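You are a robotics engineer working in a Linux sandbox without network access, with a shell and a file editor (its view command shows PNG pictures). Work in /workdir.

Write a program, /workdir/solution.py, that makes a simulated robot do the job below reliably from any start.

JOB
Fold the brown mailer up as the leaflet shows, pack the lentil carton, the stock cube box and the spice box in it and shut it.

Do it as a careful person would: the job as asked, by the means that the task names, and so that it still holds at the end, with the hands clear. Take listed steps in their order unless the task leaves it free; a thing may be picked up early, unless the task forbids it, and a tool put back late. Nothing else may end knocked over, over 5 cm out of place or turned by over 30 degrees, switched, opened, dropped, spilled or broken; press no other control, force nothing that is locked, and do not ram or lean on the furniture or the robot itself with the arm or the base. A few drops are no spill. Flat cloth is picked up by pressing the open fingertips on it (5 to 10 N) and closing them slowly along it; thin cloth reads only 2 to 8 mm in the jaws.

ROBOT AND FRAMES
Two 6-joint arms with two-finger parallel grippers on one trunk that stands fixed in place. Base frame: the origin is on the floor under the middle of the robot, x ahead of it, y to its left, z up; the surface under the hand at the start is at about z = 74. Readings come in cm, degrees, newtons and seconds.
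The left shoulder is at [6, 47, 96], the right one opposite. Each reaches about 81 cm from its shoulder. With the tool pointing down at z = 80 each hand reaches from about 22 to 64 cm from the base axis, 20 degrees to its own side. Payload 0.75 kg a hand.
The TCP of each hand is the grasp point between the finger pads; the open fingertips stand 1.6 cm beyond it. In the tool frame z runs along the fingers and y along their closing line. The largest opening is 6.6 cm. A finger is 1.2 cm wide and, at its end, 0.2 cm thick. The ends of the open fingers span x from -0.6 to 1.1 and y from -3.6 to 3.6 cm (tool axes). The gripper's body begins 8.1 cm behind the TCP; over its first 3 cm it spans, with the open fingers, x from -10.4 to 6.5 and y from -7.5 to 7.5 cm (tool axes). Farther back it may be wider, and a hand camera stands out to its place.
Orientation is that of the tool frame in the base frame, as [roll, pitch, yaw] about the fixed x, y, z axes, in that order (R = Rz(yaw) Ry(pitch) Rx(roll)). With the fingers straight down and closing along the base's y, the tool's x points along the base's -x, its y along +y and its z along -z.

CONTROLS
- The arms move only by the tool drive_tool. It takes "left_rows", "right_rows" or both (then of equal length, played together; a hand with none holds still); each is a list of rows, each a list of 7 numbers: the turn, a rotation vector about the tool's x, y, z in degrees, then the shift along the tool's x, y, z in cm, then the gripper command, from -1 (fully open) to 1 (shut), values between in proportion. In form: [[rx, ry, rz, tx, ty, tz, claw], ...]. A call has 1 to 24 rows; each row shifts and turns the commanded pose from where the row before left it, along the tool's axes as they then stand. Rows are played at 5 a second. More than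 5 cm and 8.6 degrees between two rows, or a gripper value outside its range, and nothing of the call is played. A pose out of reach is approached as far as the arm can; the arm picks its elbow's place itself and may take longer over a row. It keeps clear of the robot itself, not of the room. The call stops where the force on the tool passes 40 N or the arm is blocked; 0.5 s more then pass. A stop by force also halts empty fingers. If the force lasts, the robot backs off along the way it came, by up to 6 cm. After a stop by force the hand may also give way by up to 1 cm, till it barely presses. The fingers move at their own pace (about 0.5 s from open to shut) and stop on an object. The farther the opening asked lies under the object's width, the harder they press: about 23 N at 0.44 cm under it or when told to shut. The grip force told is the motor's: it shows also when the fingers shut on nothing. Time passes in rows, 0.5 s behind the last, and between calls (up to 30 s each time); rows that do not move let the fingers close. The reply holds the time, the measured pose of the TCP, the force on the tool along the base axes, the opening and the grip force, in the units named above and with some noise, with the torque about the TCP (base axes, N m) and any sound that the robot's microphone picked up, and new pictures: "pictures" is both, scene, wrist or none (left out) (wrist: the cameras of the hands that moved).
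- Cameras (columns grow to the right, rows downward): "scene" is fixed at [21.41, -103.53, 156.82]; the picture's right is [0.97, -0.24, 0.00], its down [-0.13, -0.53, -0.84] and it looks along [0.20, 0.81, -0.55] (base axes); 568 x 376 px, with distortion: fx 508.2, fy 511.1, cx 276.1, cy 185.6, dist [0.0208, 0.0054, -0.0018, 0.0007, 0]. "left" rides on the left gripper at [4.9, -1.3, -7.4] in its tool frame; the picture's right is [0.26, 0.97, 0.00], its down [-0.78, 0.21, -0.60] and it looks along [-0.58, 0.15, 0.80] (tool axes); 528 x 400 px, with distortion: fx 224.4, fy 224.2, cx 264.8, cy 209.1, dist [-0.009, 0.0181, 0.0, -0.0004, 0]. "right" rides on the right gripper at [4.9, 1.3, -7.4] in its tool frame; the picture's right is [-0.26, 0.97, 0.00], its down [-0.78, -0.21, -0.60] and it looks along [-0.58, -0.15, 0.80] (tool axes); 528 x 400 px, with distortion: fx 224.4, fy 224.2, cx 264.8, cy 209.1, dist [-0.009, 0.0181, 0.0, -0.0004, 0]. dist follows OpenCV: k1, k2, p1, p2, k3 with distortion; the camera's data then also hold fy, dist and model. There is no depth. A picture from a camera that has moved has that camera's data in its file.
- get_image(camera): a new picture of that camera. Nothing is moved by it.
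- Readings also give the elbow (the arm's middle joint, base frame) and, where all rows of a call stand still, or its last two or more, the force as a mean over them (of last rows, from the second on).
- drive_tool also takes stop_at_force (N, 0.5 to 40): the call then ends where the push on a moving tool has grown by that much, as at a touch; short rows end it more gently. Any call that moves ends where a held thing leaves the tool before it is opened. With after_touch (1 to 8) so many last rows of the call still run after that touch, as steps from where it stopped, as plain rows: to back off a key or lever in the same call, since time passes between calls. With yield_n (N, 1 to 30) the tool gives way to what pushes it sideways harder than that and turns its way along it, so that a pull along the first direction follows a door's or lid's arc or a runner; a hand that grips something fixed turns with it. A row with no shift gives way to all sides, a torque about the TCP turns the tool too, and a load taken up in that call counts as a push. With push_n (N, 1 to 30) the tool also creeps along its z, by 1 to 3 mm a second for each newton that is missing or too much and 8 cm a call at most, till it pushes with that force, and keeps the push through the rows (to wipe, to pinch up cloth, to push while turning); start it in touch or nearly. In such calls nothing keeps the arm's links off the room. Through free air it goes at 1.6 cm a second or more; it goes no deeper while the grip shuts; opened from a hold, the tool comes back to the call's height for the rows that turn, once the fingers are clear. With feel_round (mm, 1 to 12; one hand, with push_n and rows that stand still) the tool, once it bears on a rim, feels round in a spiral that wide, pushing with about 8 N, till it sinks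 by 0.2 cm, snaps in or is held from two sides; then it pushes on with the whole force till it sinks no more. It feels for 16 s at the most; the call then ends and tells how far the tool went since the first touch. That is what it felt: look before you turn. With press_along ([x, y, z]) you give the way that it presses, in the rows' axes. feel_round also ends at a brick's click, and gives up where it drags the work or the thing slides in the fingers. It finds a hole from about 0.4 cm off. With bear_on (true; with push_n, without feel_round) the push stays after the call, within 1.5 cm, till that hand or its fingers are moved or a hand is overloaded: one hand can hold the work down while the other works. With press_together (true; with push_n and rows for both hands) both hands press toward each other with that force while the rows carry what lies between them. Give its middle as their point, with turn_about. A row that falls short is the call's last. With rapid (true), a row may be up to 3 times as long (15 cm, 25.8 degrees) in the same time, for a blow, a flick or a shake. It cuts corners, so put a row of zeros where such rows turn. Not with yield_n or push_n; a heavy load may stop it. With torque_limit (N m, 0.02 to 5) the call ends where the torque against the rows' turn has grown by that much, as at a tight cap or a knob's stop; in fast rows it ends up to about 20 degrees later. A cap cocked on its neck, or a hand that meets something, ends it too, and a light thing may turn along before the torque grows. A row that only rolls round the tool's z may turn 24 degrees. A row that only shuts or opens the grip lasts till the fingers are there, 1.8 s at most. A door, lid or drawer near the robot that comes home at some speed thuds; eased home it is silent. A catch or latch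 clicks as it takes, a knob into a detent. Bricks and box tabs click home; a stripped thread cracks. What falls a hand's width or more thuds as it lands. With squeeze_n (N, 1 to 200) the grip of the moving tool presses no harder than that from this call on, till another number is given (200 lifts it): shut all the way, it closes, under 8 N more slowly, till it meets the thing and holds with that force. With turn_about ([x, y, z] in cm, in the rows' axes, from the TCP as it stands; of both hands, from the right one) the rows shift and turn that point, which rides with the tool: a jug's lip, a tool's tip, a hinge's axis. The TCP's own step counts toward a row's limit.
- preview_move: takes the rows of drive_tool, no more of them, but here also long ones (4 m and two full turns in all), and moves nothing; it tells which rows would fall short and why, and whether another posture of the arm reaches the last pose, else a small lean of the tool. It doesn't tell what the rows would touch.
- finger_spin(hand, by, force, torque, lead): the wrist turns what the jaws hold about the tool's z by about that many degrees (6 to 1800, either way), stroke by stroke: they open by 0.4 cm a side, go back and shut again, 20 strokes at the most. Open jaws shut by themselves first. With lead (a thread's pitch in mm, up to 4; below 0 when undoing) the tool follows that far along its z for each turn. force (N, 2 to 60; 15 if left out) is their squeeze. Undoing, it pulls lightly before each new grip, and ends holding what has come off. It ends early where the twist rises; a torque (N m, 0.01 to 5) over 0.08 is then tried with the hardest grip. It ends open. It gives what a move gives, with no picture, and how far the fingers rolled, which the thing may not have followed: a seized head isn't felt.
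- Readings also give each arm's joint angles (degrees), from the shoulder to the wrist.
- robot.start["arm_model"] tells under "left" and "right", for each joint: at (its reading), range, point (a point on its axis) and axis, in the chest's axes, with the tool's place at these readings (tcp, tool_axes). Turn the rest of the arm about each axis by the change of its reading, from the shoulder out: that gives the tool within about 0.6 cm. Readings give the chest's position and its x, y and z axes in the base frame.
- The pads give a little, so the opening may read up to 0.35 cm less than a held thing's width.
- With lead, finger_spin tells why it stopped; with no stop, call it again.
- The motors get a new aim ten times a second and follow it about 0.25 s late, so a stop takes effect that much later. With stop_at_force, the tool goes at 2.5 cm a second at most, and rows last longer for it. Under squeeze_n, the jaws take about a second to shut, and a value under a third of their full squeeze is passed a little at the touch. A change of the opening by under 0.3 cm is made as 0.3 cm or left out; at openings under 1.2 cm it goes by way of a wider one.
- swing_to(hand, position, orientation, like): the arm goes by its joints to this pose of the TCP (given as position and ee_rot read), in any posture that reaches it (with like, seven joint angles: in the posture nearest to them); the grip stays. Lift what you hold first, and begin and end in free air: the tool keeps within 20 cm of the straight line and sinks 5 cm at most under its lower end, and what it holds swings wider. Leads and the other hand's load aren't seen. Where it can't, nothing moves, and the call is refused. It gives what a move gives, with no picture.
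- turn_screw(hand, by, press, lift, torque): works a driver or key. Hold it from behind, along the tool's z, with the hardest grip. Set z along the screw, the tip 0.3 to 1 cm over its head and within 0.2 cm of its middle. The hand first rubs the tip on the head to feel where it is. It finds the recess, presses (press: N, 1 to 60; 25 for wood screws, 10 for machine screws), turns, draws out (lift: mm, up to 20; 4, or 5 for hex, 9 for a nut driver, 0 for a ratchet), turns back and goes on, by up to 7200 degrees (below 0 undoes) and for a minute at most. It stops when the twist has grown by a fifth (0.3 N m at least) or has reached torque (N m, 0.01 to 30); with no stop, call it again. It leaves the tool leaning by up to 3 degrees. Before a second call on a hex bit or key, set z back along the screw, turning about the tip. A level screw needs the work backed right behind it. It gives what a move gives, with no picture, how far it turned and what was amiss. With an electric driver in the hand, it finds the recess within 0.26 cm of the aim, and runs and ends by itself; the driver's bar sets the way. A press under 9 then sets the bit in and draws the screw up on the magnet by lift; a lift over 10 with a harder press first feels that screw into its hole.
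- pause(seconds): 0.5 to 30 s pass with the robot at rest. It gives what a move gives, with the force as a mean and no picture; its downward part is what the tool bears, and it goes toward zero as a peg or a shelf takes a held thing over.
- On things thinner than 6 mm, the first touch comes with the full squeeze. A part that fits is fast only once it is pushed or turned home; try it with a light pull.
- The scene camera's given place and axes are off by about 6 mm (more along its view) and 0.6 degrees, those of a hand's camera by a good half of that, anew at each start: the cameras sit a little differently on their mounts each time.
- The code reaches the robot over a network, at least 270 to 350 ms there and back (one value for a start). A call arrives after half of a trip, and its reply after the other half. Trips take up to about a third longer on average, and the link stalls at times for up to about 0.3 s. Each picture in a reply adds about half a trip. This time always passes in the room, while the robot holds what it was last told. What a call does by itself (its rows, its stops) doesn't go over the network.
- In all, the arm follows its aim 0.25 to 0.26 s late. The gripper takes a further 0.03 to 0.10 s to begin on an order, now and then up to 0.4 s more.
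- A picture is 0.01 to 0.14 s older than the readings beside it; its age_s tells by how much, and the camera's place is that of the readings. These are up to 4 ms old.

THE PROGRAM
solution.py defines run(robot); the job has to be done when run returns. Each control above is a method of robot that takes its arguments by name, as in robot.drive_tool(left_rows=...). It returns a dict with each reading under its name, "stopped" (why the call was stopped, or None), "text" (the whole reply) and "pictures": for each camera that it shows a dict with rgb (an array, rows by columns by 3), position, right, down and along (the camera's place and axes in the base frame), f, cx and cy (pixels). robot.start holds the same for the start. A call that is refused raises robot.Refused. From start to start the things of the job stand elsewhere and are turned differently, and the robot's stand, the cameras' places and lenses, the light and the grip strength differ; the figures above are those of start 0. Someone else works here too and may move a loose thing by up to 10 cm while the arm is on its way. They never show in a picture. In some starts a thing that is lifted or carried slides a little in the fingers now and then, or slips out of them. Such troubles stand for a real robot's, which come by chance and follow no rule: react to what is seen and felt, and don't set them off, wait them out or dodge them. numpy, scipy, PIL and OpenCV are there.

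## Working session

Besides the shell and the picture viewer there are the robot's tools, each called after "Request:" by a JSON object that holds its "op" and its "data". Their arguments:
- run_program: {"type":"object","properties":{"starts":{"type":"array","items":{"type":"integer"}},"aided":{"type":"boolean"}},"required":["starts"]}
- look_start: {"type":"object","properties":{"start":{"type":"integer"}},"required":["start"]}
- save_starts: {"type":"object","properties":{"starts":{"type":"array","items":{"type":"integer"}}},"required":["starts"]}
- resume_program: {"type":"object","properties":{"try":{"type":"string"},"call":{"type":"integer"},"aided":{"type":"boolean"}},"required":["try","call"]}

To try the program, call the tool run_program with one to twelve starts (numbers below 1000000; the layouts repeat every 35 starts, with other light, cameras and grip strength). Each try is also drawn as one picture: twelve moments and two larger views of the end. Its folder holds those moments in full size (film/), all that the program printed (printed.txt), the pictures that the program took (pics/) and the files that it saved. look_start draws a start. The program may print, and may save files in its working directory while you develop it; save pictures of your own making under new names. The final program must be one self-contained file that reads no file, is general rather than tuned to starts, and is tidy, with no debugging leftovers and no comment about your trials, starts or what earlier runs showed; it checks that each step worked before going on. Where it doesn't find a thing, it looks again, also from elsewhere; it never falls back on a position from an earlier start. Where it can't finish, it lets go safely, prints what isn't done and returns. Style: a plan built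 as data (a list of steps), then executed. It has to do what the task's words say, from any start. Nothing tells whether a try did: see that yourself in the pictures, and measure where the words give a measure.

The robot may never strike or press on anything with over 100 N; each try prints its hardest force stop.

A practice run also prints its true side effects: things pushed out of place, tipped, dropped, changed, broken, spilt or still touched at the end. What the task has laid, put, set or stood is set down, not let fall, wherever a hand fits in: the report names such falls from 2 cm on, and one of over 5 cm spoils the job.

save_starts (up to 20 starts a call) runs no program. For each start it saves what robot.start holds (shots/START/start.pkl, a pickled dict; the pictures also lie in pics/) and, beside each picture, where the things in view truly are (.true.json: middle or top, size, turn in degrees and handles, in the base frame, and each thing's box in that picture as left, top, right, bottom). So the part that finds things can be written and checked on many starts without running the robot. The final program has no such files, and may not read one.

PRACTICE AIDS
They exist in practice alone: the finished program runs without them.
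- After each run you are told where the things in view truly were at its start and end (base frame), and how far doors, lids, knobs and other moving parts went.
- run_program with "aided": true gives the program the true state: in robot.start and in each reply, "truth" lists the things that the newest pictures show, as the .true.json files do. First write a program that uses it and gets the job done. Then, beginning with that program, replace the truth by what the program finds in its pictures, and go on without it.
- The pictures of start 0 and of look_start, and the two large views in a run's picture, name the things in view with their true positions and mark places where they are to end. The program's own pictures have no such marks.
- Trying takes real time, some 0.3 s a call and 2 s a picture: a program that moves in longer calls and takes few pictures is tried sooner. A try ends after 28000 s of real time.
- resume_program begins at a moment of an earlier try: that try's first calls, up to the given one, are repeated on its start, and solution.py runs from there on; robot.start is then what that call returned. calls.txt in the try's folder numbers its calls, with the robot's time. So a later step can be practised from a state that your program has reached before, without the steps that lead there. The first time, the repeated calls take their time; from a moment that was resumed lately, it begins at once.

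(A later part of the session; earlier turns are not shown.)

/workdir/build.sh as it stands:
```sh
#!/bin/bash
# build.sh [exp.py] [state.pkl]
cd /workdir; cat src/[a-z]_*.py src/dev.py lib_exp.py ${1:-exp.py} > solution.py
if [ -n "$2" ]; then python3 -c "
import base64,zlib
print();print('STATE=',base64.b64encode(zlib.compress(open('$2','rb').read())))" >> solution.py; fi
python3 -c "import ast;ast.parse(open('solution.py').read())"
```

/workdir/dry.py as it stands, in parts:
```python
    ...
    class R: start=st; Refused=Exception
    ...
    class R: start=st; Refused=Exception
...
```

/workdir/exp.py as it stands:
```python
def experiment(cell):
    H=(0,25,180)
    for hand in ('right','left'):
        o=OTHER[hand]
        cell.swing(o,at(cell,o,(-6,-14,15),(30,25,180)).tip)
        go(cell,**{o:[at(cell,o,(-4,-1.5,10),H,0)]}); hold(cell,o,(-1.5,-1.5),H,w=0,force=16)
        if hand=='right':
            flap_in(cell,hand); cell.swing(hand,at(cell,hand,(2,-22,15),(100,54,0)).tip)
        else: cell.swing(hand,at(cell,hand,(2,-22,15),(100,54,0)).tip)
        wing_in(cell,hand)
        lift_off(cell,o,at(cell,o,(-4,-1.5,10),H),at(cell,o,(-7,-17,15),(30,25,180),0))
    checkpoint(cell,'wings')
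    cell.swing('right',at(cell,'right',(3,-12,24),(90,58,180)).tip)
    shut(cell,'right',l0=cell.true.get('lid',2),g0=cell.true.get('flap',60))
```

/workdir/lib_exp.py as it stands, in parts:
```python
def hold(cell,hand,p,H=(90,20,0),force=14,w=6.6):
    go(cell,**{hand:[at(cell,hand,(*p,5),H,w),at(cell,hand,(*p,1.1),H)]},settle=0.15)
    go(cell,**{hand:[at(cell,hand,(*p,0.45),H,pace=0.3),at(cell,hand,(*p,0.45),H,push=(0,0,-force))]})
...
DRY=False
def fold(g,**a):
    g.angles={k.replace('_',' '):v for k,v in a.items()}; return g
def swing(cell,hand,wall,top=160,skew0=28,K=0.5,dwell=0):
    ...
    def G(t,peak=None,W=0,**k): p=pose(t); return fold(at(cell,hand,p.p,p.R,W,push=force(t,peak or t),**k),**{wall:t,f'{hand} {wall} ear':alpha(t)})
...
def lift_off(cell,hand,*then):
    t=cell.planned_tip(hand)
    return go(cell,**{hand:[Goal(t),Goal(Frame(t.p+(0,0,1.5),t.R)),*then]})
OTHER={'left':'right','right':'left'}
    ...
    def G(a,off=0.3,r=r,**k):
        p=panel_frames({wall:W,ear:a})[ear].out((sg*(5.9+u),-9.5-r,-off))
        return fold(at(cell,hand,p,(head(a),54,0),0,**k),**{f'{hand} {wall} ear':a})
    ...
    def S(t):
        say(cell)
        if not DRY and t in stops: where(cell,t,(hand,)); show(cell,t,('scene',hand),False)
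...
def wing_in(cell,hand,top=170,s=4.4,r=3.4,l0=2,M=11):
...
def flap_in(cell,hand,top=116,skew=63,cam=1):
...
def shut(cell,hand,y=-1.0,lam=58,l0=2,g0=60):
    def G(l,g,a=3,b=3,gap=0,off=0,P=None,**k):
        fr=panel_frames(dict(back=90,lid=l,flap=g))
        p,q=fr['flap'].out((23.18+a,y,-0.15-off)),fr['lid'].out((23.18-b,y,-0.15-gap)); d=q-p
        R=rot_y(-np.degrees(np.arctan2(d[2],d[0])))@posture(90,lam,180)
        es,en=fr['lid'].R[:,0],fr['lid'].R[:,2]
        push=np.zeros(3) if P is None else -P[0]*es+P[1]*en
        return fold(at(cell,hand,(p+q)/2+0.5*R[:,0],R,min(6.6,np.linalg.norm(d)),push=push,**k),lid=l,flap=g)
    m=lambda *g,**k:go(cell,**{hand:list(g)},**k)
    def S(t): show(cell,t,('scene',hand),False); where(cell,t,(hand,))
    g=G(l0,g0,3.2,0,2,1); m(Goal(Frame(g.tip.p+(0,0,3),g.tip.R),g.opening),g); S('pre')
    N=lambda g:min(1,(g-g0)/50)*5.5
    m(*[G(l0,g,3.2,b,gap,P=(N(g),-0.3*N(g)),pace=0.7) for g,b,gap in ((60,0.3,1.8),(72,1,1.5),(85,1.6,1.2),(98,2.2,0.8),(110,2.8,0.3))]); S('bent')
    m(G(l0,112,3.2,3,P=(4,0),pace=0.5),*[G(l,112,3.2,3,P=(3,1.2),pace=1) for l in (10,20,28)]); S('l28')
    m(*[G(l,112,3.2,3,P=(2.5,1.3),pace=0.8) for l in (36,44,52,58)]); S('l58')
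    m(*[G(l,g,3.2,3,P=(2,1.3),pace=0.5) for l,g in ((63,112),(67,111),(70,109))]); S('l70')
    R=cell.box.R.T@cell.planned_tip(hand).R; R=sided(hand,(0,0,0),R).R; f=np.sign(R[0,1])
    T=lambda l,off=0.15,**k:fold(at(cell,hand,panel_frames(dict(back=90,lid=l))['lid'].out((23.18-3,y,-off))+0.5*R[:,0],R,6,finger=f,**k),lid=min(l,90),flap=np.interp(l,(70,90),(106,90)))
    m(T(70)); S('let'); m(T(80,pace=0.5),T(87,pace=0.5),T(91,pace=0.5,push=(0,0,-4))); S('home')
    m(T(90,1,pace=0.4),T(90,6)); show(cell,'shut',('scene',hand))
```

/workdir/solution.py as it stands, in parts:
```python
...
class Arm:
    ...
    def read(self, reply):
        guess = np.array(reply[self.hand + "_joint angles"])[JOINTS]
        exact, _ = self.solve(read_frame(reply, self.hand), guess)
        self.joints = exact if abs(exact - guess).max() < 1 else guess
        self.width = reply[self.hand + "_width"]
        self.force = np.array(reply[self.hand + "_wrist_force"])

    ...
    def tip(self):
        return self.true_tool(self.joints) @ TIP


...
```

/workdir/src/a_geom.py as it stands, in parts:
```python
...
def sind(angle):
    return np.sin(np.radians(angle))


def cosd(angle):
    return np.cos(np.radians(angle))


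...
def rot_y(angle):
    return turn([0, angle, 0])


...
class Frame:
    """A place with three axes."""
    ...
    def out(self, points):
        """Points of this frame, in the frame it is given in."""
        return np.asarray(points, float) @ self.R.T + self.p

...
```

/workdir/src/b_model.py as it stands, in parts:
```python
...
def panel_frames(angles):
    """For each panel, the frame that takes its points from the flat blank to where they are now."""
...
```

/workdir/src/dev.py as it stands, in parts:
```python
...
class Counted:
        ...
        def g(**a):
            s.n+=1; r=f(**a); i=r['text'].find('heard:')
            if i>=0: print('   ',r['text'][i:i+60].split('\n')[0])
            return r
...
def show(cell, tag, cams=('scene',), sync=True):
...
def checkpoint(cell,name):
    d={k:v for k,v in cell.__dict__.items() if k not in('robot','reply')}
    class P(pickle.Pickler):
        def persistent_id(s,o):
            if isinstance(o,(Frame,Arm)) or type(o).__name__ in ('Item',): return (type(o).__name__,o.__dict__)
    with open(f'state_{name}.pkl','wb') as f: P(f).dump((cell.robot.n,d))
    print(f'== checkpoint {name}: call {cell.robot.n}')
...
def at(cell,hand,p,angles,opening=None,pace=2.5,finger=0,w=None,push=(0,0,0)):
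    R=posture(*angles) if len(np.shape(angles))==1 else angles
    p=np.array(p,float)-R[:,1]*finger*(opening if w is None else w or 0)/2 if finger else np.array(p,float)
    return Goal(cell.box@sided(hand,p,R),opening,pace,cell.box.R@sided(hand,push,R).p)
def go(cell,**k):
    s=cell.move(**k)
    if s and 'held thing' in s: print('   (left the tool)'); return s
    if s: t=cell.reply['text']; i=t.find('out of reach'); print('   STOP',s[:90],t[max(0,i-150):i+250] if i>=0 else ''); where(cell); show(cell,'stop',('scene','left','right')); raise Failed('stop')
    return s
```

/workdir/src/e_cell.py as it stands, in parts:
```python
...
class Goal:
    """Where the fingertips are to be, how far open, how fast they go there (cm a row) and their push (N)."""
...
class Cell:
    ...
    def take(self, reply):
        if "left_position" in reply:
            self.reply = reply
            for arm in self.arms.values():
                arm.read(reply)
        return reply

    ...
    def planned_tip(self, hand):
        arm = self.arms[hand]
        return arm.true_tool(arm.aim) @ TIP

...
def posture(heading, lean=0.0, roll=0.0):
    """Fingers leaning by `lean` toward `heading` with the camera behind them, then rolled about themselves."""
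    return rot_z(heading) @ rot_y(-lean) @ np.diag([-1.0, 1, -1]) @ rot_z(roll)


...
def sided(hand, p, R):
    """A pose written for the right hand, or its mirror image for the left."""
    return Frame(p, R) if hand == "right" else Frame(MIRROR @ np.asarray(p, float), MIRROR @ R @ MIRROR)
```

View /workdir/v/a.png

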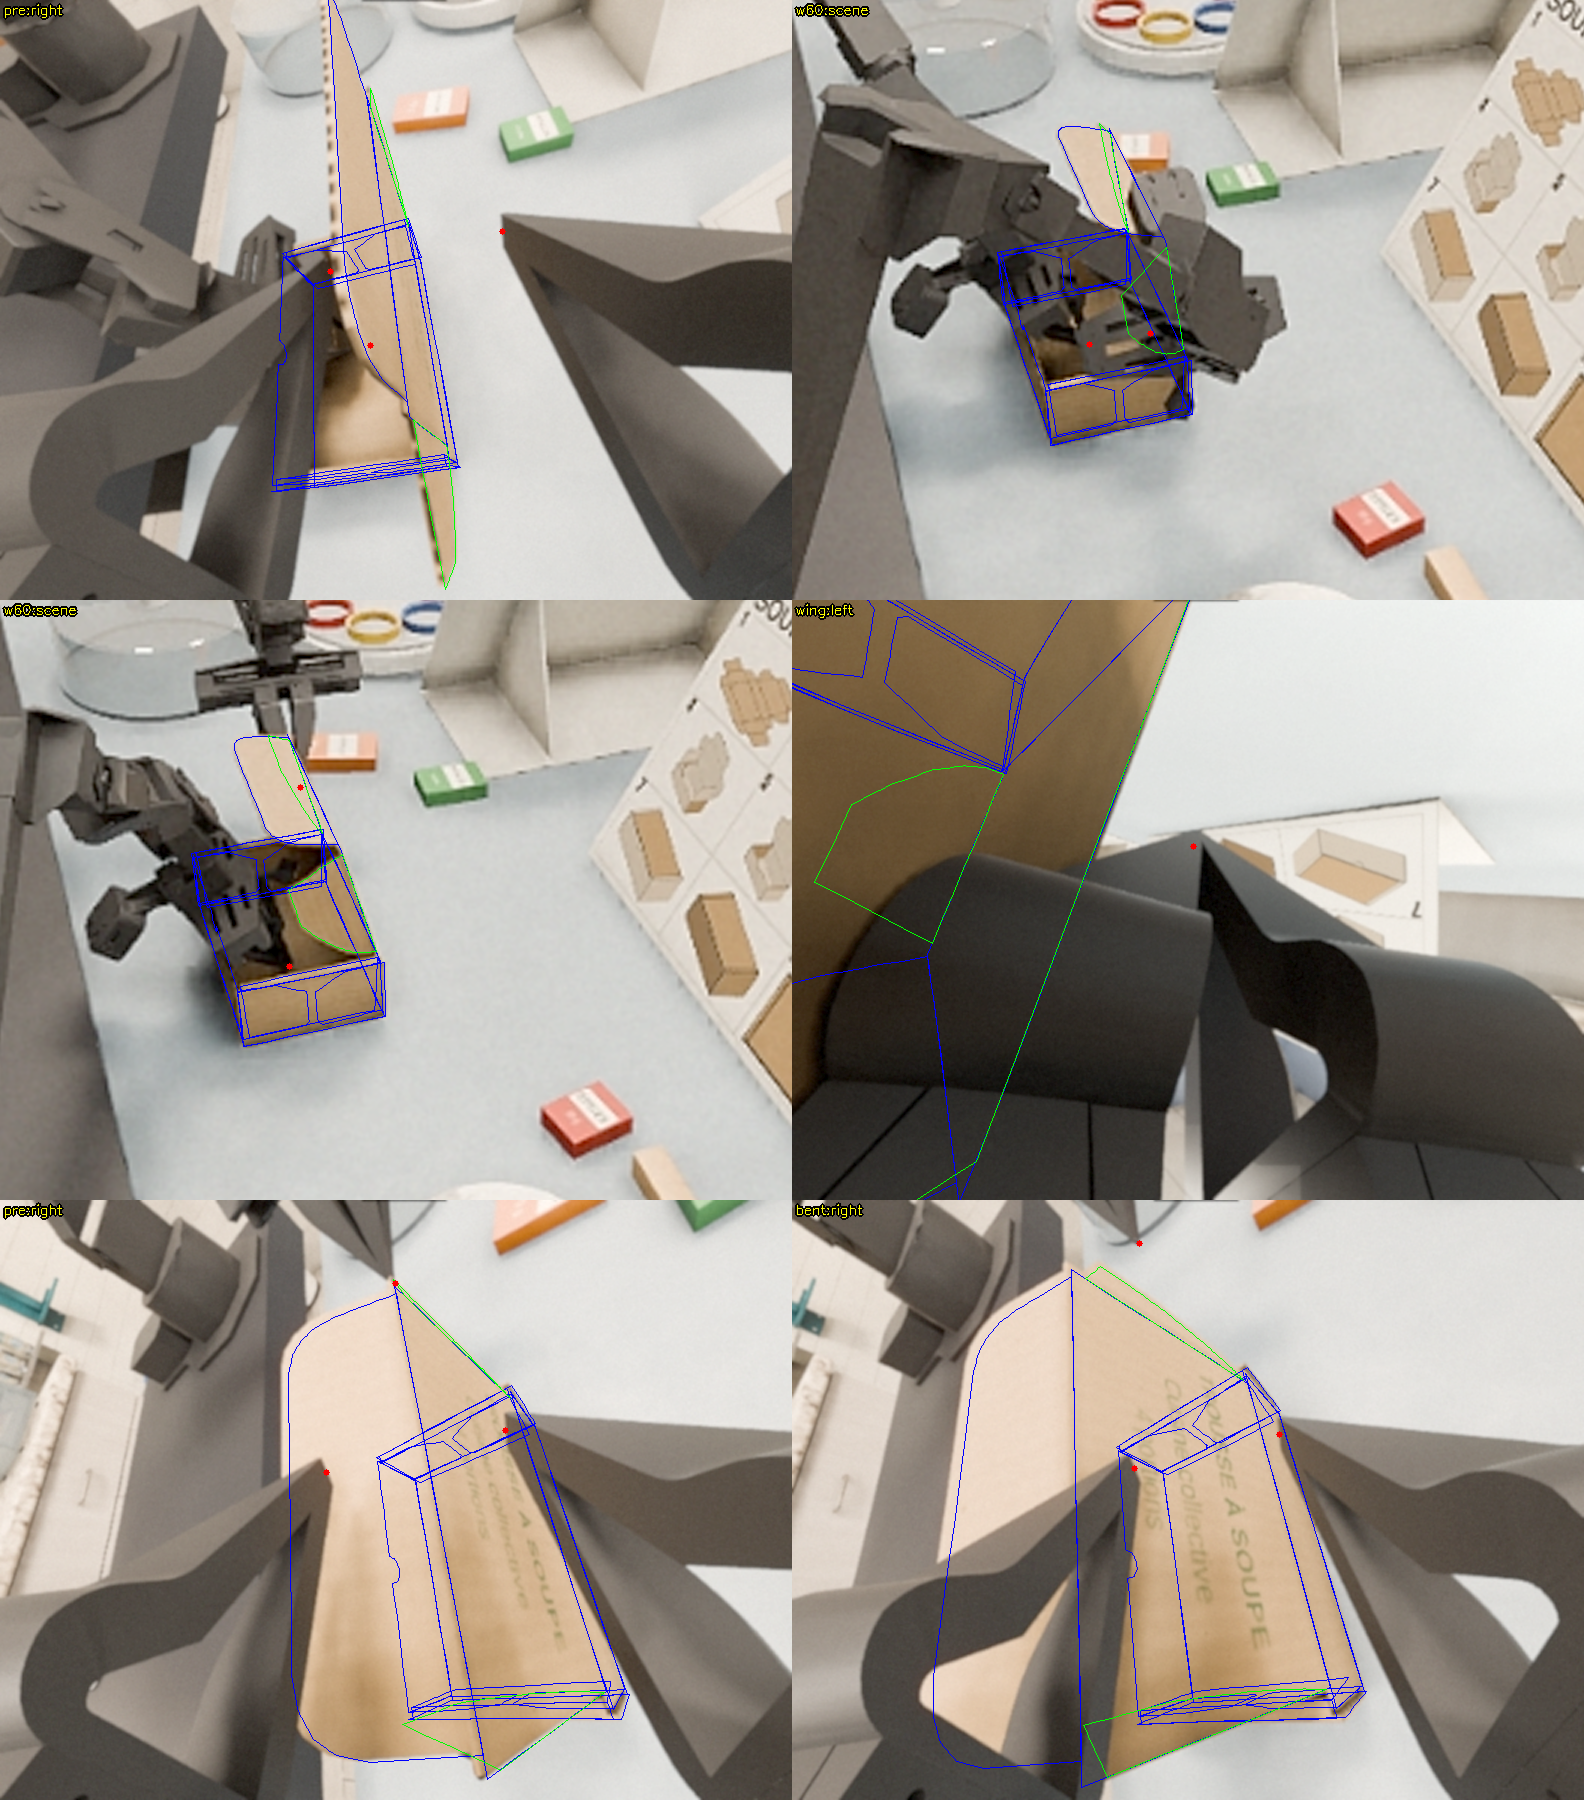

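```bash
cd /workdir && python3 - <<'E'
s=open('lib_exp.py').read()
a=s.index("    g=G(l0,g0,3.2,0,2,1)"); b=s.index("    R=cell.box.R.T@cell.planned_tip(hand).R; R=sided")
s=s[:a]+'''    A=4.3; g=G(l0,g0,A,0,1.2,1); m(Goal(Frame(g.tip.p+(0,0,3),g.tip.R),g.opening),g); S('pre')
    def bend(g,b,gap):
        N=0.31*(g-g0)/A; return G(l0+N*(11.48*cosd(g)+A)/1.8,g,A,b,gap,P=(N*sind(g),N*cosd(g)),pace=0.7)
    m(*[bend(*x) for x in ((g0,0.3,1.2),(75,1,1.3),(88,1.8,1.3),(100,2.4,1.0),(114,3,0.4))]); S('bent')
    m(G(l0,116,A,3,P=(3.5,0),pace=0.5),*[G(l,116,A,3,P=(3,1.2),pace=1) for l in (10,20,28)]); S('l28')
    m(*[G(l,116,A,3,P=(p,1.3),pace=0.8) for l,p in ((36,2.5),(44,2),(52,1.5),(58,1.5))]); S('l58')
    m(*[G(l,g,A,3,P=(1.5,1.3),pace=0.5) for l,g in ((62,116),(66,115))]); S('l66')
'''+s[b:].replace("m(T(70)); S('let')","m(T(67)); S('let')").replace("np.interp(l,(70,90),(106,90))","np.interp(l,(66,90),(104,90))")
open('lib_exp.py','w').write(s)
s=open('exp.py').read()
s=s.replace("(-4,-1.5,10)","(-2.5,-1.5,10)").replace("hold(cell,o,(-1.5,-1.5),H,w=0,force=16)","hold(cell,o,(0,-1.5),H,w=0,force=16); show(cell,'held')")
open('exp.py','w').write(s)
E
./build.sh exp.py runs/050_start14/state_moved.pkl && python3 dry.py q
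```

```text
  dry l 9 j [ 61  47  81 -29  47 -98] tip [-0.   1.5  0.4] l.shank-front:0.7@1
  dry r 5 j [31 29 92 80 53 71] tip [ 6.3 -4.6 20.4] l.shank-front:0.7@1
  dry r 1 j [31 29 92 80 53 71] tip [ 6.3 -4.6 20.4] l.shank-front:0.7@1 r.shank-flap:0.8@1
  dry r 24 j [  41   44  114  158   86 -108] tip [ 3.  -4.6 16. ] l.shank-front:0.7@1 r.shank-flap:0.7@5 l.cam-flap:0.5@8
  dry r 12 j [ 41  25 118 148  48 -47] tip [ 3.1 -4.6 18.8] l.shank-front:0.7@1 r.shank-flap:0.7@3
  dry r 1 j [ 41  25 118 148  48 -47] tip [ 3.1 -4.6 18.8] l.shank-front:0.7@1
  dry r 3 j [ 37  16 130 145  52 -47] tip [ 0.7 -9.9 20. ] l.shank-front:0.7@1
  dry r 14 j [  28   31  105   79   51 -124] tip [  2.8 -10.8  10.1] l.shank-front:0.7@0 r.shank-right wing:0.7@4
  dry r 13 j [  43   29  108  124   21 -136] tip [ 5.2 -5.5 10.4] l.shank-front:0.7@1
  dry r 11 j [  25   17  119   68   47 -116] tip [ -0. -18.  12.] l.shank-front:0.7@1
  dry l 18 j [  52   -1  128  -15   34 -145] tip [-7. 17. 15.] l.shank-front:0.7@1
  dry r 5 j [ 63  51  72 -29  54 -99] tip [-0.  -1.5  1.1] r.cam-flap:0.8@1
  dry r 9 j [ 63  51  72 -29  53 -98] tip [-0.  -1.5  0.4] r.shank-front:0.7@2
  dry l 14 j [  25   30  106   78   53 -125] tip [ 2.8 10.8 10.1] r.shank-front:0.7@0 l.shank-left wing:0.7@4
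  dry l 13 j [  39   27  111  120   23 -134] tip [ 5.2  5.5 10.4] r.shank-front:0.7@1
  dry l 11 j [  20   17  119   67   49 -117] tip [-0. 18. 12.] r.shank-front:0.7@1
  dry r 18 j [  57    3  123  -20   38 -137] tip [ -7. -17.  15.] r.shank-front:0.7@1
  dry r 4 j [ 54  36 118 168  47 -47] tip [-3.6 -0.7  8.3] r.shank-front:0.8@2
  dry r 1 j [ 55  37 118 169  48 -48] tip [-4.1 -0.7  7.6] r.shank-front:1.0@1
  dry r 9 j [ 56  43 117 171  53 -50] tip [-4.9 -0.7  4.2] r.rail-table:0.1@3 r.rail-right outer:0.9@3 r.stalk-right outer:0.9@3 r.stalk-table:0.6@3
  dry r 5 j [ 56  32 120 170  45 -48] tip [-4.9 -0.7 10.2] 
dry ok
```

```bash
cd /workdir && python3 - <<'E'
s=open('lib_exp.py').read()
a=s.index("    R=cell.box.R.T@cell.planned_tip(hand).R; R=sided")
s=s[:a]+'''    R=cell.box.R.T@cell.planned_tip(hand).R; R=sided(hand,(0,0,0),R).R; f=np.sign(R[0,1])
    def T(l,off=0.15,tilt=22,**k):
        Q=R if tilt is None else rot_y(-tilt)@posture(90,lam,180)
        return fold(at(cell,hand,panel_frames(dict(back=90,lid=l))['lid'].out((23.18-3,y,-off))+0.5*Q[:,0],Q,6,finger=f,**k),lid=min(l,90),flap=np.interp(l,(66,90),(104,90)))
    m(T(67,tilt=None)); S('let'); m(T(80,pace=0.5,tilt=28),T(87,pace=0.5),T(90,pace=0.5,push=(0,0,-4))); S('home')
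    m(T(90,1,pace=0.4),T(90,6)); show(cell,'shut',('scene',hand))
'''
open('lib_exp.py','w').write(s)
E
cat > exp.py <<'E'
def experiment(cell):
    H=(0,20,180); o='left'
    P=lambda y,z,**k:at(cell,o,(-3.5,y,z),(90,40,0),0,**k)
    go(cell,left=[P(-9,8),P(-8.6,5.9,pace=0.4),P(-8.6,5.9,push=(0,0,-12))]); show(cell,'held')
    flap_in(cell,'right'); lift_off(cell,o,P(-18,12))
    for hand in ('left','right'):
        o=OTHER[hand]
        cell.swing(o,at(cell,o,(-7,-14,13),(30,25,180)).tip)
        go(cell,**{o:[at(cell,o,(-5,-1.5,8),H,0),at(cell,o,(-2,-1.5,4),H,0),at(cell,o,(-0.7,-1.5,1.1),H,0)]},settle=0.15)
        go(cell,**{o:[at(cell,o,(-0.7,-1.5,0.45),H,pace=0.3),at(cell,o,(-0.7,-1.5,0.45),H,push=(0,0,-16))]}); show(cell,'held')
        cell.swing(hand,at(cell,hand,(2,-22,15),(100,54,0)).tip)
        wing_in(cell,hand,l0=0)
        lift_off(cell,o,at(cell,o,(-2,-1.5,4),H,0),at(cell,o,(-5,-1.5,8),H),at(cell,o,(-8,-17,13),(30,25,180),0))
    show(cell,'wings')
    checkpoint(cell,'wings')
    cell.swing('right',at(cell,'right',(3,-12,24),(90,58,180)).tip)
    shut(cell,'right',l0=cell.true.get('lid',2),g0=cell.true.get('flap',60))
E
./build.sh exp.py runs/050_start14/state_moved.pkl && python3 dry.py q
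```

```text
  dry r 1 j [31 29 92 80 53 71] tip [ 6.3 -4.6 20.4] r.shank-flap:0.8@1
  dry r 24 j [  41   44  114  158   86 -108] tip [ 3.  -4.6 16. ] r.shank-flap:0.7@5
  dry r 12 j [ 41  25 118 148  48 -47] tip [ 3.1 -4.6 18.8] r.shank-flap:0.7@3
  dry r 9 j [  62   51   70  -22   55 -104] tip [-0.7 -1.5  0.4] r.shank-front:0.8@2
  dry l 14 j [  25   30  106   78   53 -125] tip [ 3.  10.8 10.2] r.shank-front:0.8@0 l.shank-left wing:0.7@4
  dry l 13 j [  39   28  111  120   23 -133] tip [ 5.3  5.4 10.4] r.shank-front:0.8@1
  dry l 12 j [  20   17  119   67   49 -117] tip [-0. 18. 12.] r.shank-front:0.8@1
  dry r 17 j [  58    4  125  -24   34 -132] tip [ -8. -17.  13.] r.shank-front:0.8@1
  dry l 9 j [  60   47   79  -21   49 -105] tip [-0.7  1.5  0.4] l.shank-front:0.8@1
  dry r 14 j [  28   31  105   79   51 -124] tip [  3.  -10.8  10.2] l.shank-front:0.8@0 r.shank-right wing:0.7@4
  dry r 13 j [  42   29  108  123   21 -136] tip [ 5.3 -5.5 10.4] l.shank-front:0.8@1
  dry r 12 j [  25   17  119   68   47 -116] tip [ -0. -18.  12.] l.shank-front:0.8@1
  dry l 17 j [  54    1  130  -19   30 -139] tip [-8. 17. 13.] l.shank-front:0.8@1
  dry r 4 j [ 54  36 118 168  47 -47] tip [-3.6 -0.7  8.3] r.shank-front:0.8@2
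  dry r 1 j [ 55  37 118 169  48 -48] tip [-4.1 -0.7  7.6] r.shank-front:1.0@1
dry ok
```

```bash
cd /workdir && sed -i 's/H=(0,20,180)/H=(0,15,180)/; s/(-0.7,-1.5,/(-0.3,-2,/g; s/(-2,-1.5,4)/(-1.2,-2,4)/g; s/(-5,-1.5,8)/(-4,-2,8)/g' exp.py && ./build.sh exp.py runs/050_start14/state_moved.pkl && python3 dry.py q
```

```text
  dry r 1 j [31 29 92 80 53 71] tip [ 6.3 -4.6 20.4] r.shank-flap:0.8@1
  dry r 24 j [  41   44  114  158   86 -108] tip [ 3.  -4.6 16. ] r.shank-flap:0.7@5
  dry r 12 j [ 41  25 118 148  48 -47] tip [ 3.1 -4.6 18.8] r.shank-flap:0.7@3
  dry r 10 j [  60   51   68  -15   58 -111] tip [-0.3 -2.   1.1] r.cam-flap:0.7@1
  dry l 14 j [  25   30  106   78   53 -125] tip [ 3.  10.8 10.2] l.shank-left wing:0.7@4
  dry r 14 j [  28   31  105   79   51 -124] tip [  3.  -10.8  10.2] r.shank-right wing:0.7@4 l.rail-left wing:0.5@5
  dry r 13 j [  42   29  108  123   21 -136] tip [ 5.3 -5.5 10.4] l.rail-left wing:0.9@1
  dry r 4 j [ 54  36 118 168  47 -47] tip [-3.6 -0.7  8.3] r.shank-front:0.8@2
  dry r 1 j [ 55  37 118 169  48 -48] tip [-4.1 -0.7  7.6] r.shank-front:1.0@1
dry ok
```

Request:
{"op": "resume_program", "data": {"try": "runs/050_start14", "call": 357, "aided": true}}

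```text
start 14: the program ran to its end; ended at 777 s after 75 calls; force stops 0; side effects: soup box lid is still touched; soup box flap is still touched; picture: runs/052_start14/film.png
truly, at the start (base frame, cm): brown mailer middle [30.8, -5.0, 74.1], turned -89.0 degrees; lentil carton middle [47.6, 31.2, 74.9], turned -108.0 degrees; brown mailer inside top [31.2, -5.0, 74.3], turned -89.0 degrees; stock cube box middle [53.2, 22.5, 74.9], turned -101.0 degrees; spice box middle [52.0, -25.6, 74.9], turned -78.0 degrees; brown mailer left inner wall middle [30.5, 14.2, 74.1], turned to 0.0 degrees (shut 90.0, open 0.0); brown mailer left wall top middle [30.5, 11.0, 74.1], turned to 0.0 degrees (shut 90.0, open 0.0); brown mailer back wall middle [39.6, -4.8, 74.1], turned to -0.0 degrees (shut 90.0, open 0.0); brown mailer right outer wall middle [31.1, -17.7, 74.1], turned to -0.0 degrees (shut 90.0, open 0.0); brown mailer left outer wall middle [30.6, 7.8, 74.1], turned to -0.0 degrees (shut 90.0, open 0.0); brown mailer right back ear middle [39.7, -16.9, 74.1], turned to 0.0 degrees (shut 90.0, open 0.0); brown mailer left back ear middle [39.3, 7.3, 74.1], turned to 0.0 degrees (shut 90.0, open 0.0); brown mailer right wall top middle [31.1, -21.0, 74.1], turned to 0.0 degrees (shut 90.0, open 0.0); brown mailer front wall middle [22.1, -5.1, 74.1], turned to 0.0 degrees (shut 90.0, open 0.0); brown mailer right front ear middle [22.4, -17.2, 74.1], turned to -0.0 degrees (shut 90.0, open 0.0); brown mailer left front ear middle [21.9, 7.0, 74.1], turned to -0.0 degrees (shut 90.0, open 0.0)
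truly, at the end (base frame, cm): brown mailer middle [37.6, 2.0, 74.1], turned -86.0 degrees; lentil carton middle [47.6, 31.2, 74.9], turned -108.0 degrees; stock cube box middle [57.3, 21.6, 74.9], turned -92.0 degrees; spice box middle [52.0, -25.6, 74.9], turned -78.0 degrees; brown mailer tuck flap middle [30.4, 1.5, 84.8], turned to 21.6 degrees (shut 90.0, open 0.0); brown mailer lid middle [38.2, 2.0, 82.3], turned to 64.2 degrees (shut 90.0, open 0.0); brown mailer front wall middle [31.7, 1.6, 77.0], turned to 89.4 degrees (shut 90.0, open 0.0); brown mailer right lid wing middle [37.8, -6.5, 80.5], turned to 96.1 degrees (shut 90.0, open 0.0); brown mailer right wall top middle [38.3, -7.5, 80.0], turned to 89.0 degrees (shut 90.0, open 0.0); brown mailer right inner wall middle [38.3, -7.1, 77.1], turned to 90.3 degrees (shut 90.0, open 0.0); brown mailer right outer wall middle [38.3, -7.9, 77.1], turned to 89.5 degrees (shut 90.0, open 0.0); brown mailer left lid wing middle [36.6, 10.4, 80.5], turned to 95.8 degrees (shut 90.0, open 0.0); brown mailer back wall middle [43.5, 2.4, 77.1], turned to 91.3 degrees (shut 90.0, open 0.0); brown mailer left wall top middle [37.0, 11.5, 79.9], turned to 93.1 degrees (shut 90.0, open 0.0); brown mailer left outer wall middle [36.9, 11.8, 77.1], turned to 89.5 degrees (shut 90.0, open 0.0); yoghurt maker cover middle [34.2, 56.0, 79.6], turned 180.0 degrees
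truly, parts that move: brown mailer left inner wall turns from 90 (shut) to 0 (open) degrees: 0 at the start, 0 to 86.1 on the way, 86.1 at the end; brown mailer left wall top turns from 90 (shut) to 0 (open) degrees: 0 at the start, 0 to 93.6 on the way, 93.1 at the end; brown mailer back wall turns from 90 (shut) to 0 (open) degrees: -0 at the start, -0 to 91.3 on the way, 91.3 at the end; brown mailer right outer wall turns from 90 (shut) to 0 (open) degrees: -0 at the start, -0 to 89.5 on the way, 89.5 at the end; brown mailer left outer wall turns from 90 (shut) to 0 (open) degrees: -0 at the start, -0 to 90.4 on the way, 89.5 at the end; brown mailer right back ear turns from 90 (shut) to 0 (open) degrees: 0 at the start, 0 to 89.5 on the way, 89.5 at the end; brown mailer left back ear turns from 90 (shut) to 0 (open) degrees: 0 at the start, 0 to 90 on the way, 89.5 at the end; brown mailer right wall top turns from 90 (shut) to 0 (open) degrees: 0 at the start, 0 to 89.2 on the way, 89 at the end
  0. -4.] | r [-0.1 -1.9  0.5] e[0.1 0.1 0. ] w0.0 F[-3. -5. 17.] 
[wing] [37.8, 1.2, 74.1] -1.1 F=90 B=88 lid=-5 flap=61 Lbe=90 Lo=90 Lt=93 Li=86 Lw=170 Rfe=90 Rbe=90 Ro=90 Rt=89 Ri=90
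    l [ 5.7  5.7 10.4] e[ 0.4  0.3 -0.1] w0.0 F[-6.  4.  4.] | r [-0.  -1.9  0.5] e[0.2 0.1 0. ] w0.0 F[-3. -5. 16.] 
[winged] [37.8, 1.2, 74.1] -1.1 F=90 B=89 Lfe=90 Lo=90 Lt=93 Li=86 Lw=96 Rfe=90 Rbe=90 Ro=90 Rt=89 Ri=90
[held] [37.9, 1.2, 74.1] -1.1 F=90 B=89 lid=-1 Lfe=90 Lo=90 Lt=93 Li=86 Rfe=90 Ro=90 Rt=89 Ri=90
[w60] [37.9, 1.2, 74.1] -1.1 F=90 B=91 Lfe=90 Lo=90 Lt=93 Li=86 Rfe=90 Ro=90 Rt=89 Ri=90 Rw=59
    l [-0.3  2.   0.5] e[ 0.1 -0.   0. ] w0.0 F[-4.  3. 17.] | r [  2.8 -10.7  10.3] e[-0.1  0.1  0.1] w0.0 F[ 7.  1. -4.] 
[wing] [37.9, 1.2, 74.1] -1.1 F=90 B=88 lid=-5 flap=60 Lfe=90 Lbe=90 Lo=90 Lt=93 Li=86 Rbe=90 Rt=89 Ri=90 Rw=171
    l [-0.3  2.   0.4] e[ 0.1 -0.  -0. ] w0.0 F[-3.  3. 16.] | r [ 5.8 -5.8 10.5] e[ 0.5 -0.3  0.1] w0.0 F[-5. -5.  3.] 
[winged] [37.9, 1.2, 74.1] -1.1 F=90 B=89 lid=-1 flap=60 Lbe=90 Lo=90 Lt=93 Li=86 Lw=96 Rbe=90 Ro=90 Rt=89 Ri=90 Rw=96
[wings] [37.9, 1.2, 74.1] -1.1 F=90 B=89 lid=-1 flap=60 Lo=90 Lt=93 Li=86 Lw=96 Ro=90 Rt=89 Ri=90 Rw=96
== checkpoint wings: call 407
[pre] [37.9, 1.2, 74.1] -1.1 B=89 lid=-1 flap=60 Lo=90 Lt=93 Li=86 Lw=96 Ro=90 Rt=89 Ri=90 Rw=96
   pre r [ 5.7 -0.7 19.3] e[ 0.   0.  -0.1] w5.6 F[ 1. -0.  3.] 
[bent] [37.9, 1.2, 74.2] -1.1 B=91 lid=6 flap=115 Lo=90 Lt=93 Li=86 Lw=96 Ro=90 Rt=89 Ri=90 Rw=96
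   bent r [ 5.  -0.7 16.1] e[0.3 0.1 0.5] w5.09 F[-6. -4.  7.] 
[l28] [37.9, 1.2, 74.1] -1.1 F=90 B=91 lid=23 flap=116 Lfe=90 Lo=90 Lt=93 Lw=96 Ro=90 Rt=89 Ri=90 Rw=96
   l28 r [ 0.1 -0.7 14. ] e[0.2 0.1 0.4] w4.51 F[5. 5. 0.] 
[l58] [37.9, 1.2, 74.1] -1.1 F=90 B=91 lid=55 flap=116 Lfe=90 Lt=93 Li=86 Lw=96 Rfe=90 Ro=90 Rt=89 Ri=90 Rw=96
   l58 r [-3.1 -0.8  9.7] e[ 0.  -0.   0.1] w4.54 F[0. 0. 6.] 
[l66] [38.2, 1.1, 74.1] -1.8 F=90 B=91 lid=62 flap=115 Lfe=90 Lo=90 Lt=93 Li=86 Lw=96 Rfe=90 Ro=90 Rt=89 Ri=90 Rw=96
   l66 r [-3.3 -0.8  8.5] e[ 0.3 -0.   0.3] w4.54 F[-1. -1.  7.] 
[let] [38.2, 1.2, 74.2] -1.8 F=90 B=91 lid=54 flap=67 Lo=90 Lt=93 Li=86 Lw=96 Ro=90 Rt=89 Ri=90 Rw=96
   let r [-3.  -0.8  9. ] e[ 1.1 -0.   1.4] w5.92 F[ 2. -2. 12.] 
[home] [37.8, 2.4, 74.2] 2.2 F=89 B=91 lid=63 flap=45 Lo=90 Lt=93 Lw=96 Ro=90 Rt=89 Ri=90 Rw=96
   home r [-4.4  0.2  8.5] e[1.1 0.9 2.9] w6.62 F[-5. -9. 23.] 
   (left the tool)
[shut] [37.6, 2.0, 74.1] 4.0 F=89 B=91 lid=64 flap=22 Lo=90 Lt=93 Lw=96 Ro=90 Rt=89 Ri=90 Rw=96
```

```bash
cd /workdir && python3 - <<'E'
s=open('lib_exp.py').read()
a=s.index("    m(G(l0,116,A,3,P=(3.5,0)"); b=s.index("    R=cell.box.R.T@cell.planned_tip(hand).R; R=sided")
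s=s[:a]+'''    A=3.0
    m(*[G(l,114,A,3,P=(3,1.2),pace=1) for l in (l0+8,20,28)]); S('l28')
    m(*[G(l,114,A,3,P=(p,1.5),pace=0.8) for l,p in ((36,2.5),(44,2),(52,1.5),(58,1.5))]); S('l58')
    m(*[G(l,g,A,3,P=(1.5,1.8),pace=0.5) for l,g in ((63,114),(68,113),(72,111))]); S('l72')
'''+s[b:].replace("m(T(67,tilt=None))","m(T(72,tilt=None))").replace("np.interp(l,(66,90),(104,90))","np.interp(l,(70,90),(104,90))")
open('lib_exp.py','w').write(s)
E
cat > exp.py <<'E'
def experiment(cell):
    cell.swing('right',at(cell,'right',(3,-12,24),(90,58,180)).tip)
    shut(cell,'right',l0=1,g0=60)
    if not DRY: cell.take(cell.robot.pause(seconds=10)); show(cell,'later')
E
./build.sh exp.py runs/052_start14/state_wings.pkl && python3 dry.py q
```

```text
  dry r 11 j [35 40 81 74 58 91] tip [ 4.3 -0.7 15.6] r.stalk-right wing:0.2@5
  dry r 7 j [40 33 96 84 45 70] tip [ 0.3 -0.7 14.2] r.stalk-right wing:0.0@1
  dry r 8 j [ 49  31 113 136  34  -2] tip [-3.  -0.7 10.3] r.stalk-right wing:0.0@2
  dry r 6 j [ 53  35 116 159  41 -32] tip [-3.9 -0.7  8. ] r.stalk-right wing:0.0@1
  dry r 1 j [ 54  36 117 161  43 -34] tip [-4.7 -0.7  7.4] r.stalk-right wing:0.8@1
  dry r 7 j [ 52  38 115 144  39  -8] tip [-5.5 -0.7  5.5] r.stalk-right wing:0.6@3
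  dry r 5 j [ 52  28 116 136  33   2] tip [-5.5 -0.7 11.4] r.stalk-right wing:0.5@1
dry ok
```

Request:
{"op": "resume_program", "data": {"try": "runs/052_start14", "call": 407, "aided": true}}

```text
start 14: the program ran to its end; ended at 788 s after 27 calls; force stops 0; side effects: none; picture: runs/053_start14/film.png
truly, at the start (base frame, cm): brown mailer middle [30.8, -5.0, 74.1], turned -89.0 degrees; lentil carton middle [47.6, 31.2, 74.9], turned -108.0 degrees; brown mailer inside top [31.2, -5.0, 74.3], turned -89.0 degrees; stock cube box middle [53.2, 22.5, 74.9], turned -101.0 degrees; spice box middle [52.0, -25.6, 74.9], turned -78.0 degrees; brown mailer left inner wall middle [30.5, 14.2, 74.1], turned to 0.0 degrees (shut 90.0, open 0.0); brown mailer left wall top middle [30.5, 11.0, 74.1], turned to 0.0 degrees (shut 90.0, open 0.0); brown mailer back wall middle [39.6, -4.8, 74.1], turned to -0.0 degrees (shut 90.0, open 0.0); brown mailer right outer wall middle [31.1, -17.7, 74.1], turned to -0.0 degrees (shut 90.0, open 0.0); brown mailer left outer wall middle [30.6, 7.8, 74.1], turned to -0.0 degrees (shut 90.0, open 0.0); brown mailer right back ear middle [39.7, -16.9, 74.1], turned to 0.0 degrees (shut 90.0, open 0.0); brown mailer left back ear middle [39.3, 7.3, 74.1], turned to 0.0 degrees (shut 90.0, open 0.0); brown mailer right wall top middle [31.1, -21.0, 74.1], turned to 0.0 degrees (shut 90.0, open 0.0); brown mailer front wall middle [22.1, -5.1, 74.1], turned to 0.0 degrees (shut 90.0, open 0.0); brown mailer right front ear middle [22.4, -17.2, 74.1], turned to -0.0 degrees (shut 90.0, open 0.0); brown mailer left front ear middle [21.9, 7.0, 74.1], turned to -0.0 degrees (shut 90.0, open 0.0)
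truly, at the end (base frame, cm): brown mailer middle [36.6, 1.2, 74.1], turned -90.0 degrees; lentil carton middle [47.6, 31.2, 74.9], turned -108.0 degrees; brown mailer inside top [37.0, 1.2, 74.3], turned -90.0 degrees; stock cube box middle [57.3, 21.6, 74.9], turned -92.0 degrees; spice box middle [52.0, -25.6, 74.9], turned -78.0 degrees; brown mailer lid middle [36.6, 1.2, 79.7], turned to 90.7 degrees (shut 90.0, open 0.0); brown mailer tuck flap middle [31.0, 1.2, 77.0], turned to 88.9 degrees (shut 90.0, open 0.0); brown mailer front wall middle [30.7, 1.2, 77.0], turned to 89.1 degrees (shut 90.0, open 0.0); brown mailer right wall top middle [36.6, -8.3, 80.0], turned to 89.0 degrees (shut 90.0, open 0.0); brown mailer right lid wing middle [36.6, -7.3, 77.6], turned to 96.1 degrees (shut 90.0, open 0.0); brown mailer right front ear middle [33.3, -8.3, 77.0], turned to 89.5 degrees (shut 90.0, open 0.0); brown mailer right inner wall middle [36.6, -7.9, 77.1], turned to 90.3 degrees (shut 90.0, open 0.0); brown mailer right outer wall middle [36.6, -8.7, 77.1], turned to 89.5 degrees (shut 90.0, open 0.0); brown mailer back wall middle [42.5, 1.2, 77.1], turned to 91.3 degrees (shut 90.0, open 0.0); brown mailer left wall top middle [36.7, 10.7, 79.9], turned to 93.2 degrees (shut 90.0, open 0.0); brown mailer left lid wing middle [36.6, 9.7, 77.6], turned to 95.9 degrees (shut 90.0, open 0.0)
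truly, parts that move: brown mailer left inner wall turns from 90 (shut) to 0 (open) degrees: 0 at the start, 0 to 86.1 on the way, 86.1 at the end; brown mailer left wall top turns from 90 (shut) to 0 (open) degrees: 0 at the start, 0 to 93.6 on the way, 93.2 at the end; brown mailer back wall turns from 90 (shut) to 0 (open) degrees: -0 at the start, -0 to 91.3 on the way, 91.3 at the end; brown mailer right outer wall turns from 90 (shut) to 0 (open) degrees: -0 at the start, -0 to 89.5 on the way, 89.5 at the end; brown mailer left outer wall turns from 90 (shut) to 0 (open) degrees: -0 at the start, -0 to 90.4 on the way, 89.5 at the end; brown mailer right back ear turns from 90 (shut) to 0 (open) degrees: 0 at the start, 0 to 0 on the way, 0 at the end; brown mailer left back ear turns from 90 (shut) to 0 (open) degrees: 0 at the start, 0 to 0 on the way, 0 at the end; brown mailer right wall top turns from 90 (shut) to 0 (open) degrees: 0 at the start, 0 to 89.2 on the way, 89 at the end
[pre] [37.9, 1.2, 74.1] -1.1 F=90 B=89 lid=-1 flap=60 Lo=90 Lt=93 Li=86 Lw=96 Ro=90 Rt=89 Rw=96
   pre r [ 5.  -0.7 19.2] e[-0.2  0.  -0.2] w5.6 F[-1. -1.  2.] 
[bent] [37.9, 1.2, 74.2] -1.1 F=90 B=91 lid=5 flap=115 Lo=90 Lt=93 Li=86 Lw=96 Ro=90 Rt=89 Rw=96
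   bent r [ 4.5 -0.7 15.8] e[0.2 0.1 0.2] w5.06 F[-7. -3.  5.] 
[l28] [37.9, 1.2, 74.1] -1.1 F=90 B=91 lid=22 flap=113 Lo=90 Lt=93 Li=86 Lw=96 Ro=90 Rt=89 Rw=96
   l28 r [ 0.6 -0.7 14.6] e[ 0.3 -0.   0.4] w3.81 F[6. 4. 0.] 
[l58] [38.0, 1.2, 74.1] -1.1 F=90 B=91 lid=56 flap=111 Lfe=90 Lo=90 Lt=93 Lw=96 Rfe=90 Ro=90 Rt=89 Ri=90 Rw=96
   l58 r [-3.  -0.7 10.3] e[-0.   0.   0.1] w3.84 F[2. 1. 6.] 
[l72] [38.1, 1.1, 74.1] -1.1 F=90 B=91 lid=70 flap=109 Lfe=90 Lt=93 Li=86 Lw=96 Rfe=90 Ro=90 Rt=89 Ri=90 Rw=96
   l72 r [-3.8 -0.8  8. ] e[ 0.1 -0.1 -0. ] w3.87 F[2. 1. 4.] 
[let] [38.1, 1.3, 75.1] -1.1 t9 F=89 B=91 lid=67 flap=103 Lfe=90 Lt=93 Li=86 Lw=96 Rfe=90 Ro=90 Rt=89 Ri=90 Rw=96
   let r [-4.2 -0.6  8.2] e[0.5 0.2 0.8] w5.92 F[ 0. -2.  9.] 
[home] [36.6, 1.2, 74.1] 0.0 F=89 B=91 lid=90 flap=90 Lfe=90 Li=86 Lw=96 Rfe=90 Ro=90 Rt=89 Ri=90 Rw=96
   home r [-5.4 -0.8  5.4] e[ 0.2 -0.1 -0.1] w5.98 F[-3. -3.  5.] 
[shut] [36.6, 1.2, 74.1] 0.0 F=89 B=91 lid=91 flap=89 Lfe=90 Lt=93 Lw=96 Rfe=90 Ro=90 Rt=89 Ri=90 Rw=96
[later] [36.6, 1.2, 74.1] 0.0 F=89 B=91 lid=91 flap=89 Lt=93 Lw=96 Rfe=90 Ro=90 Rt=89 Ri=90 Rw=96
```

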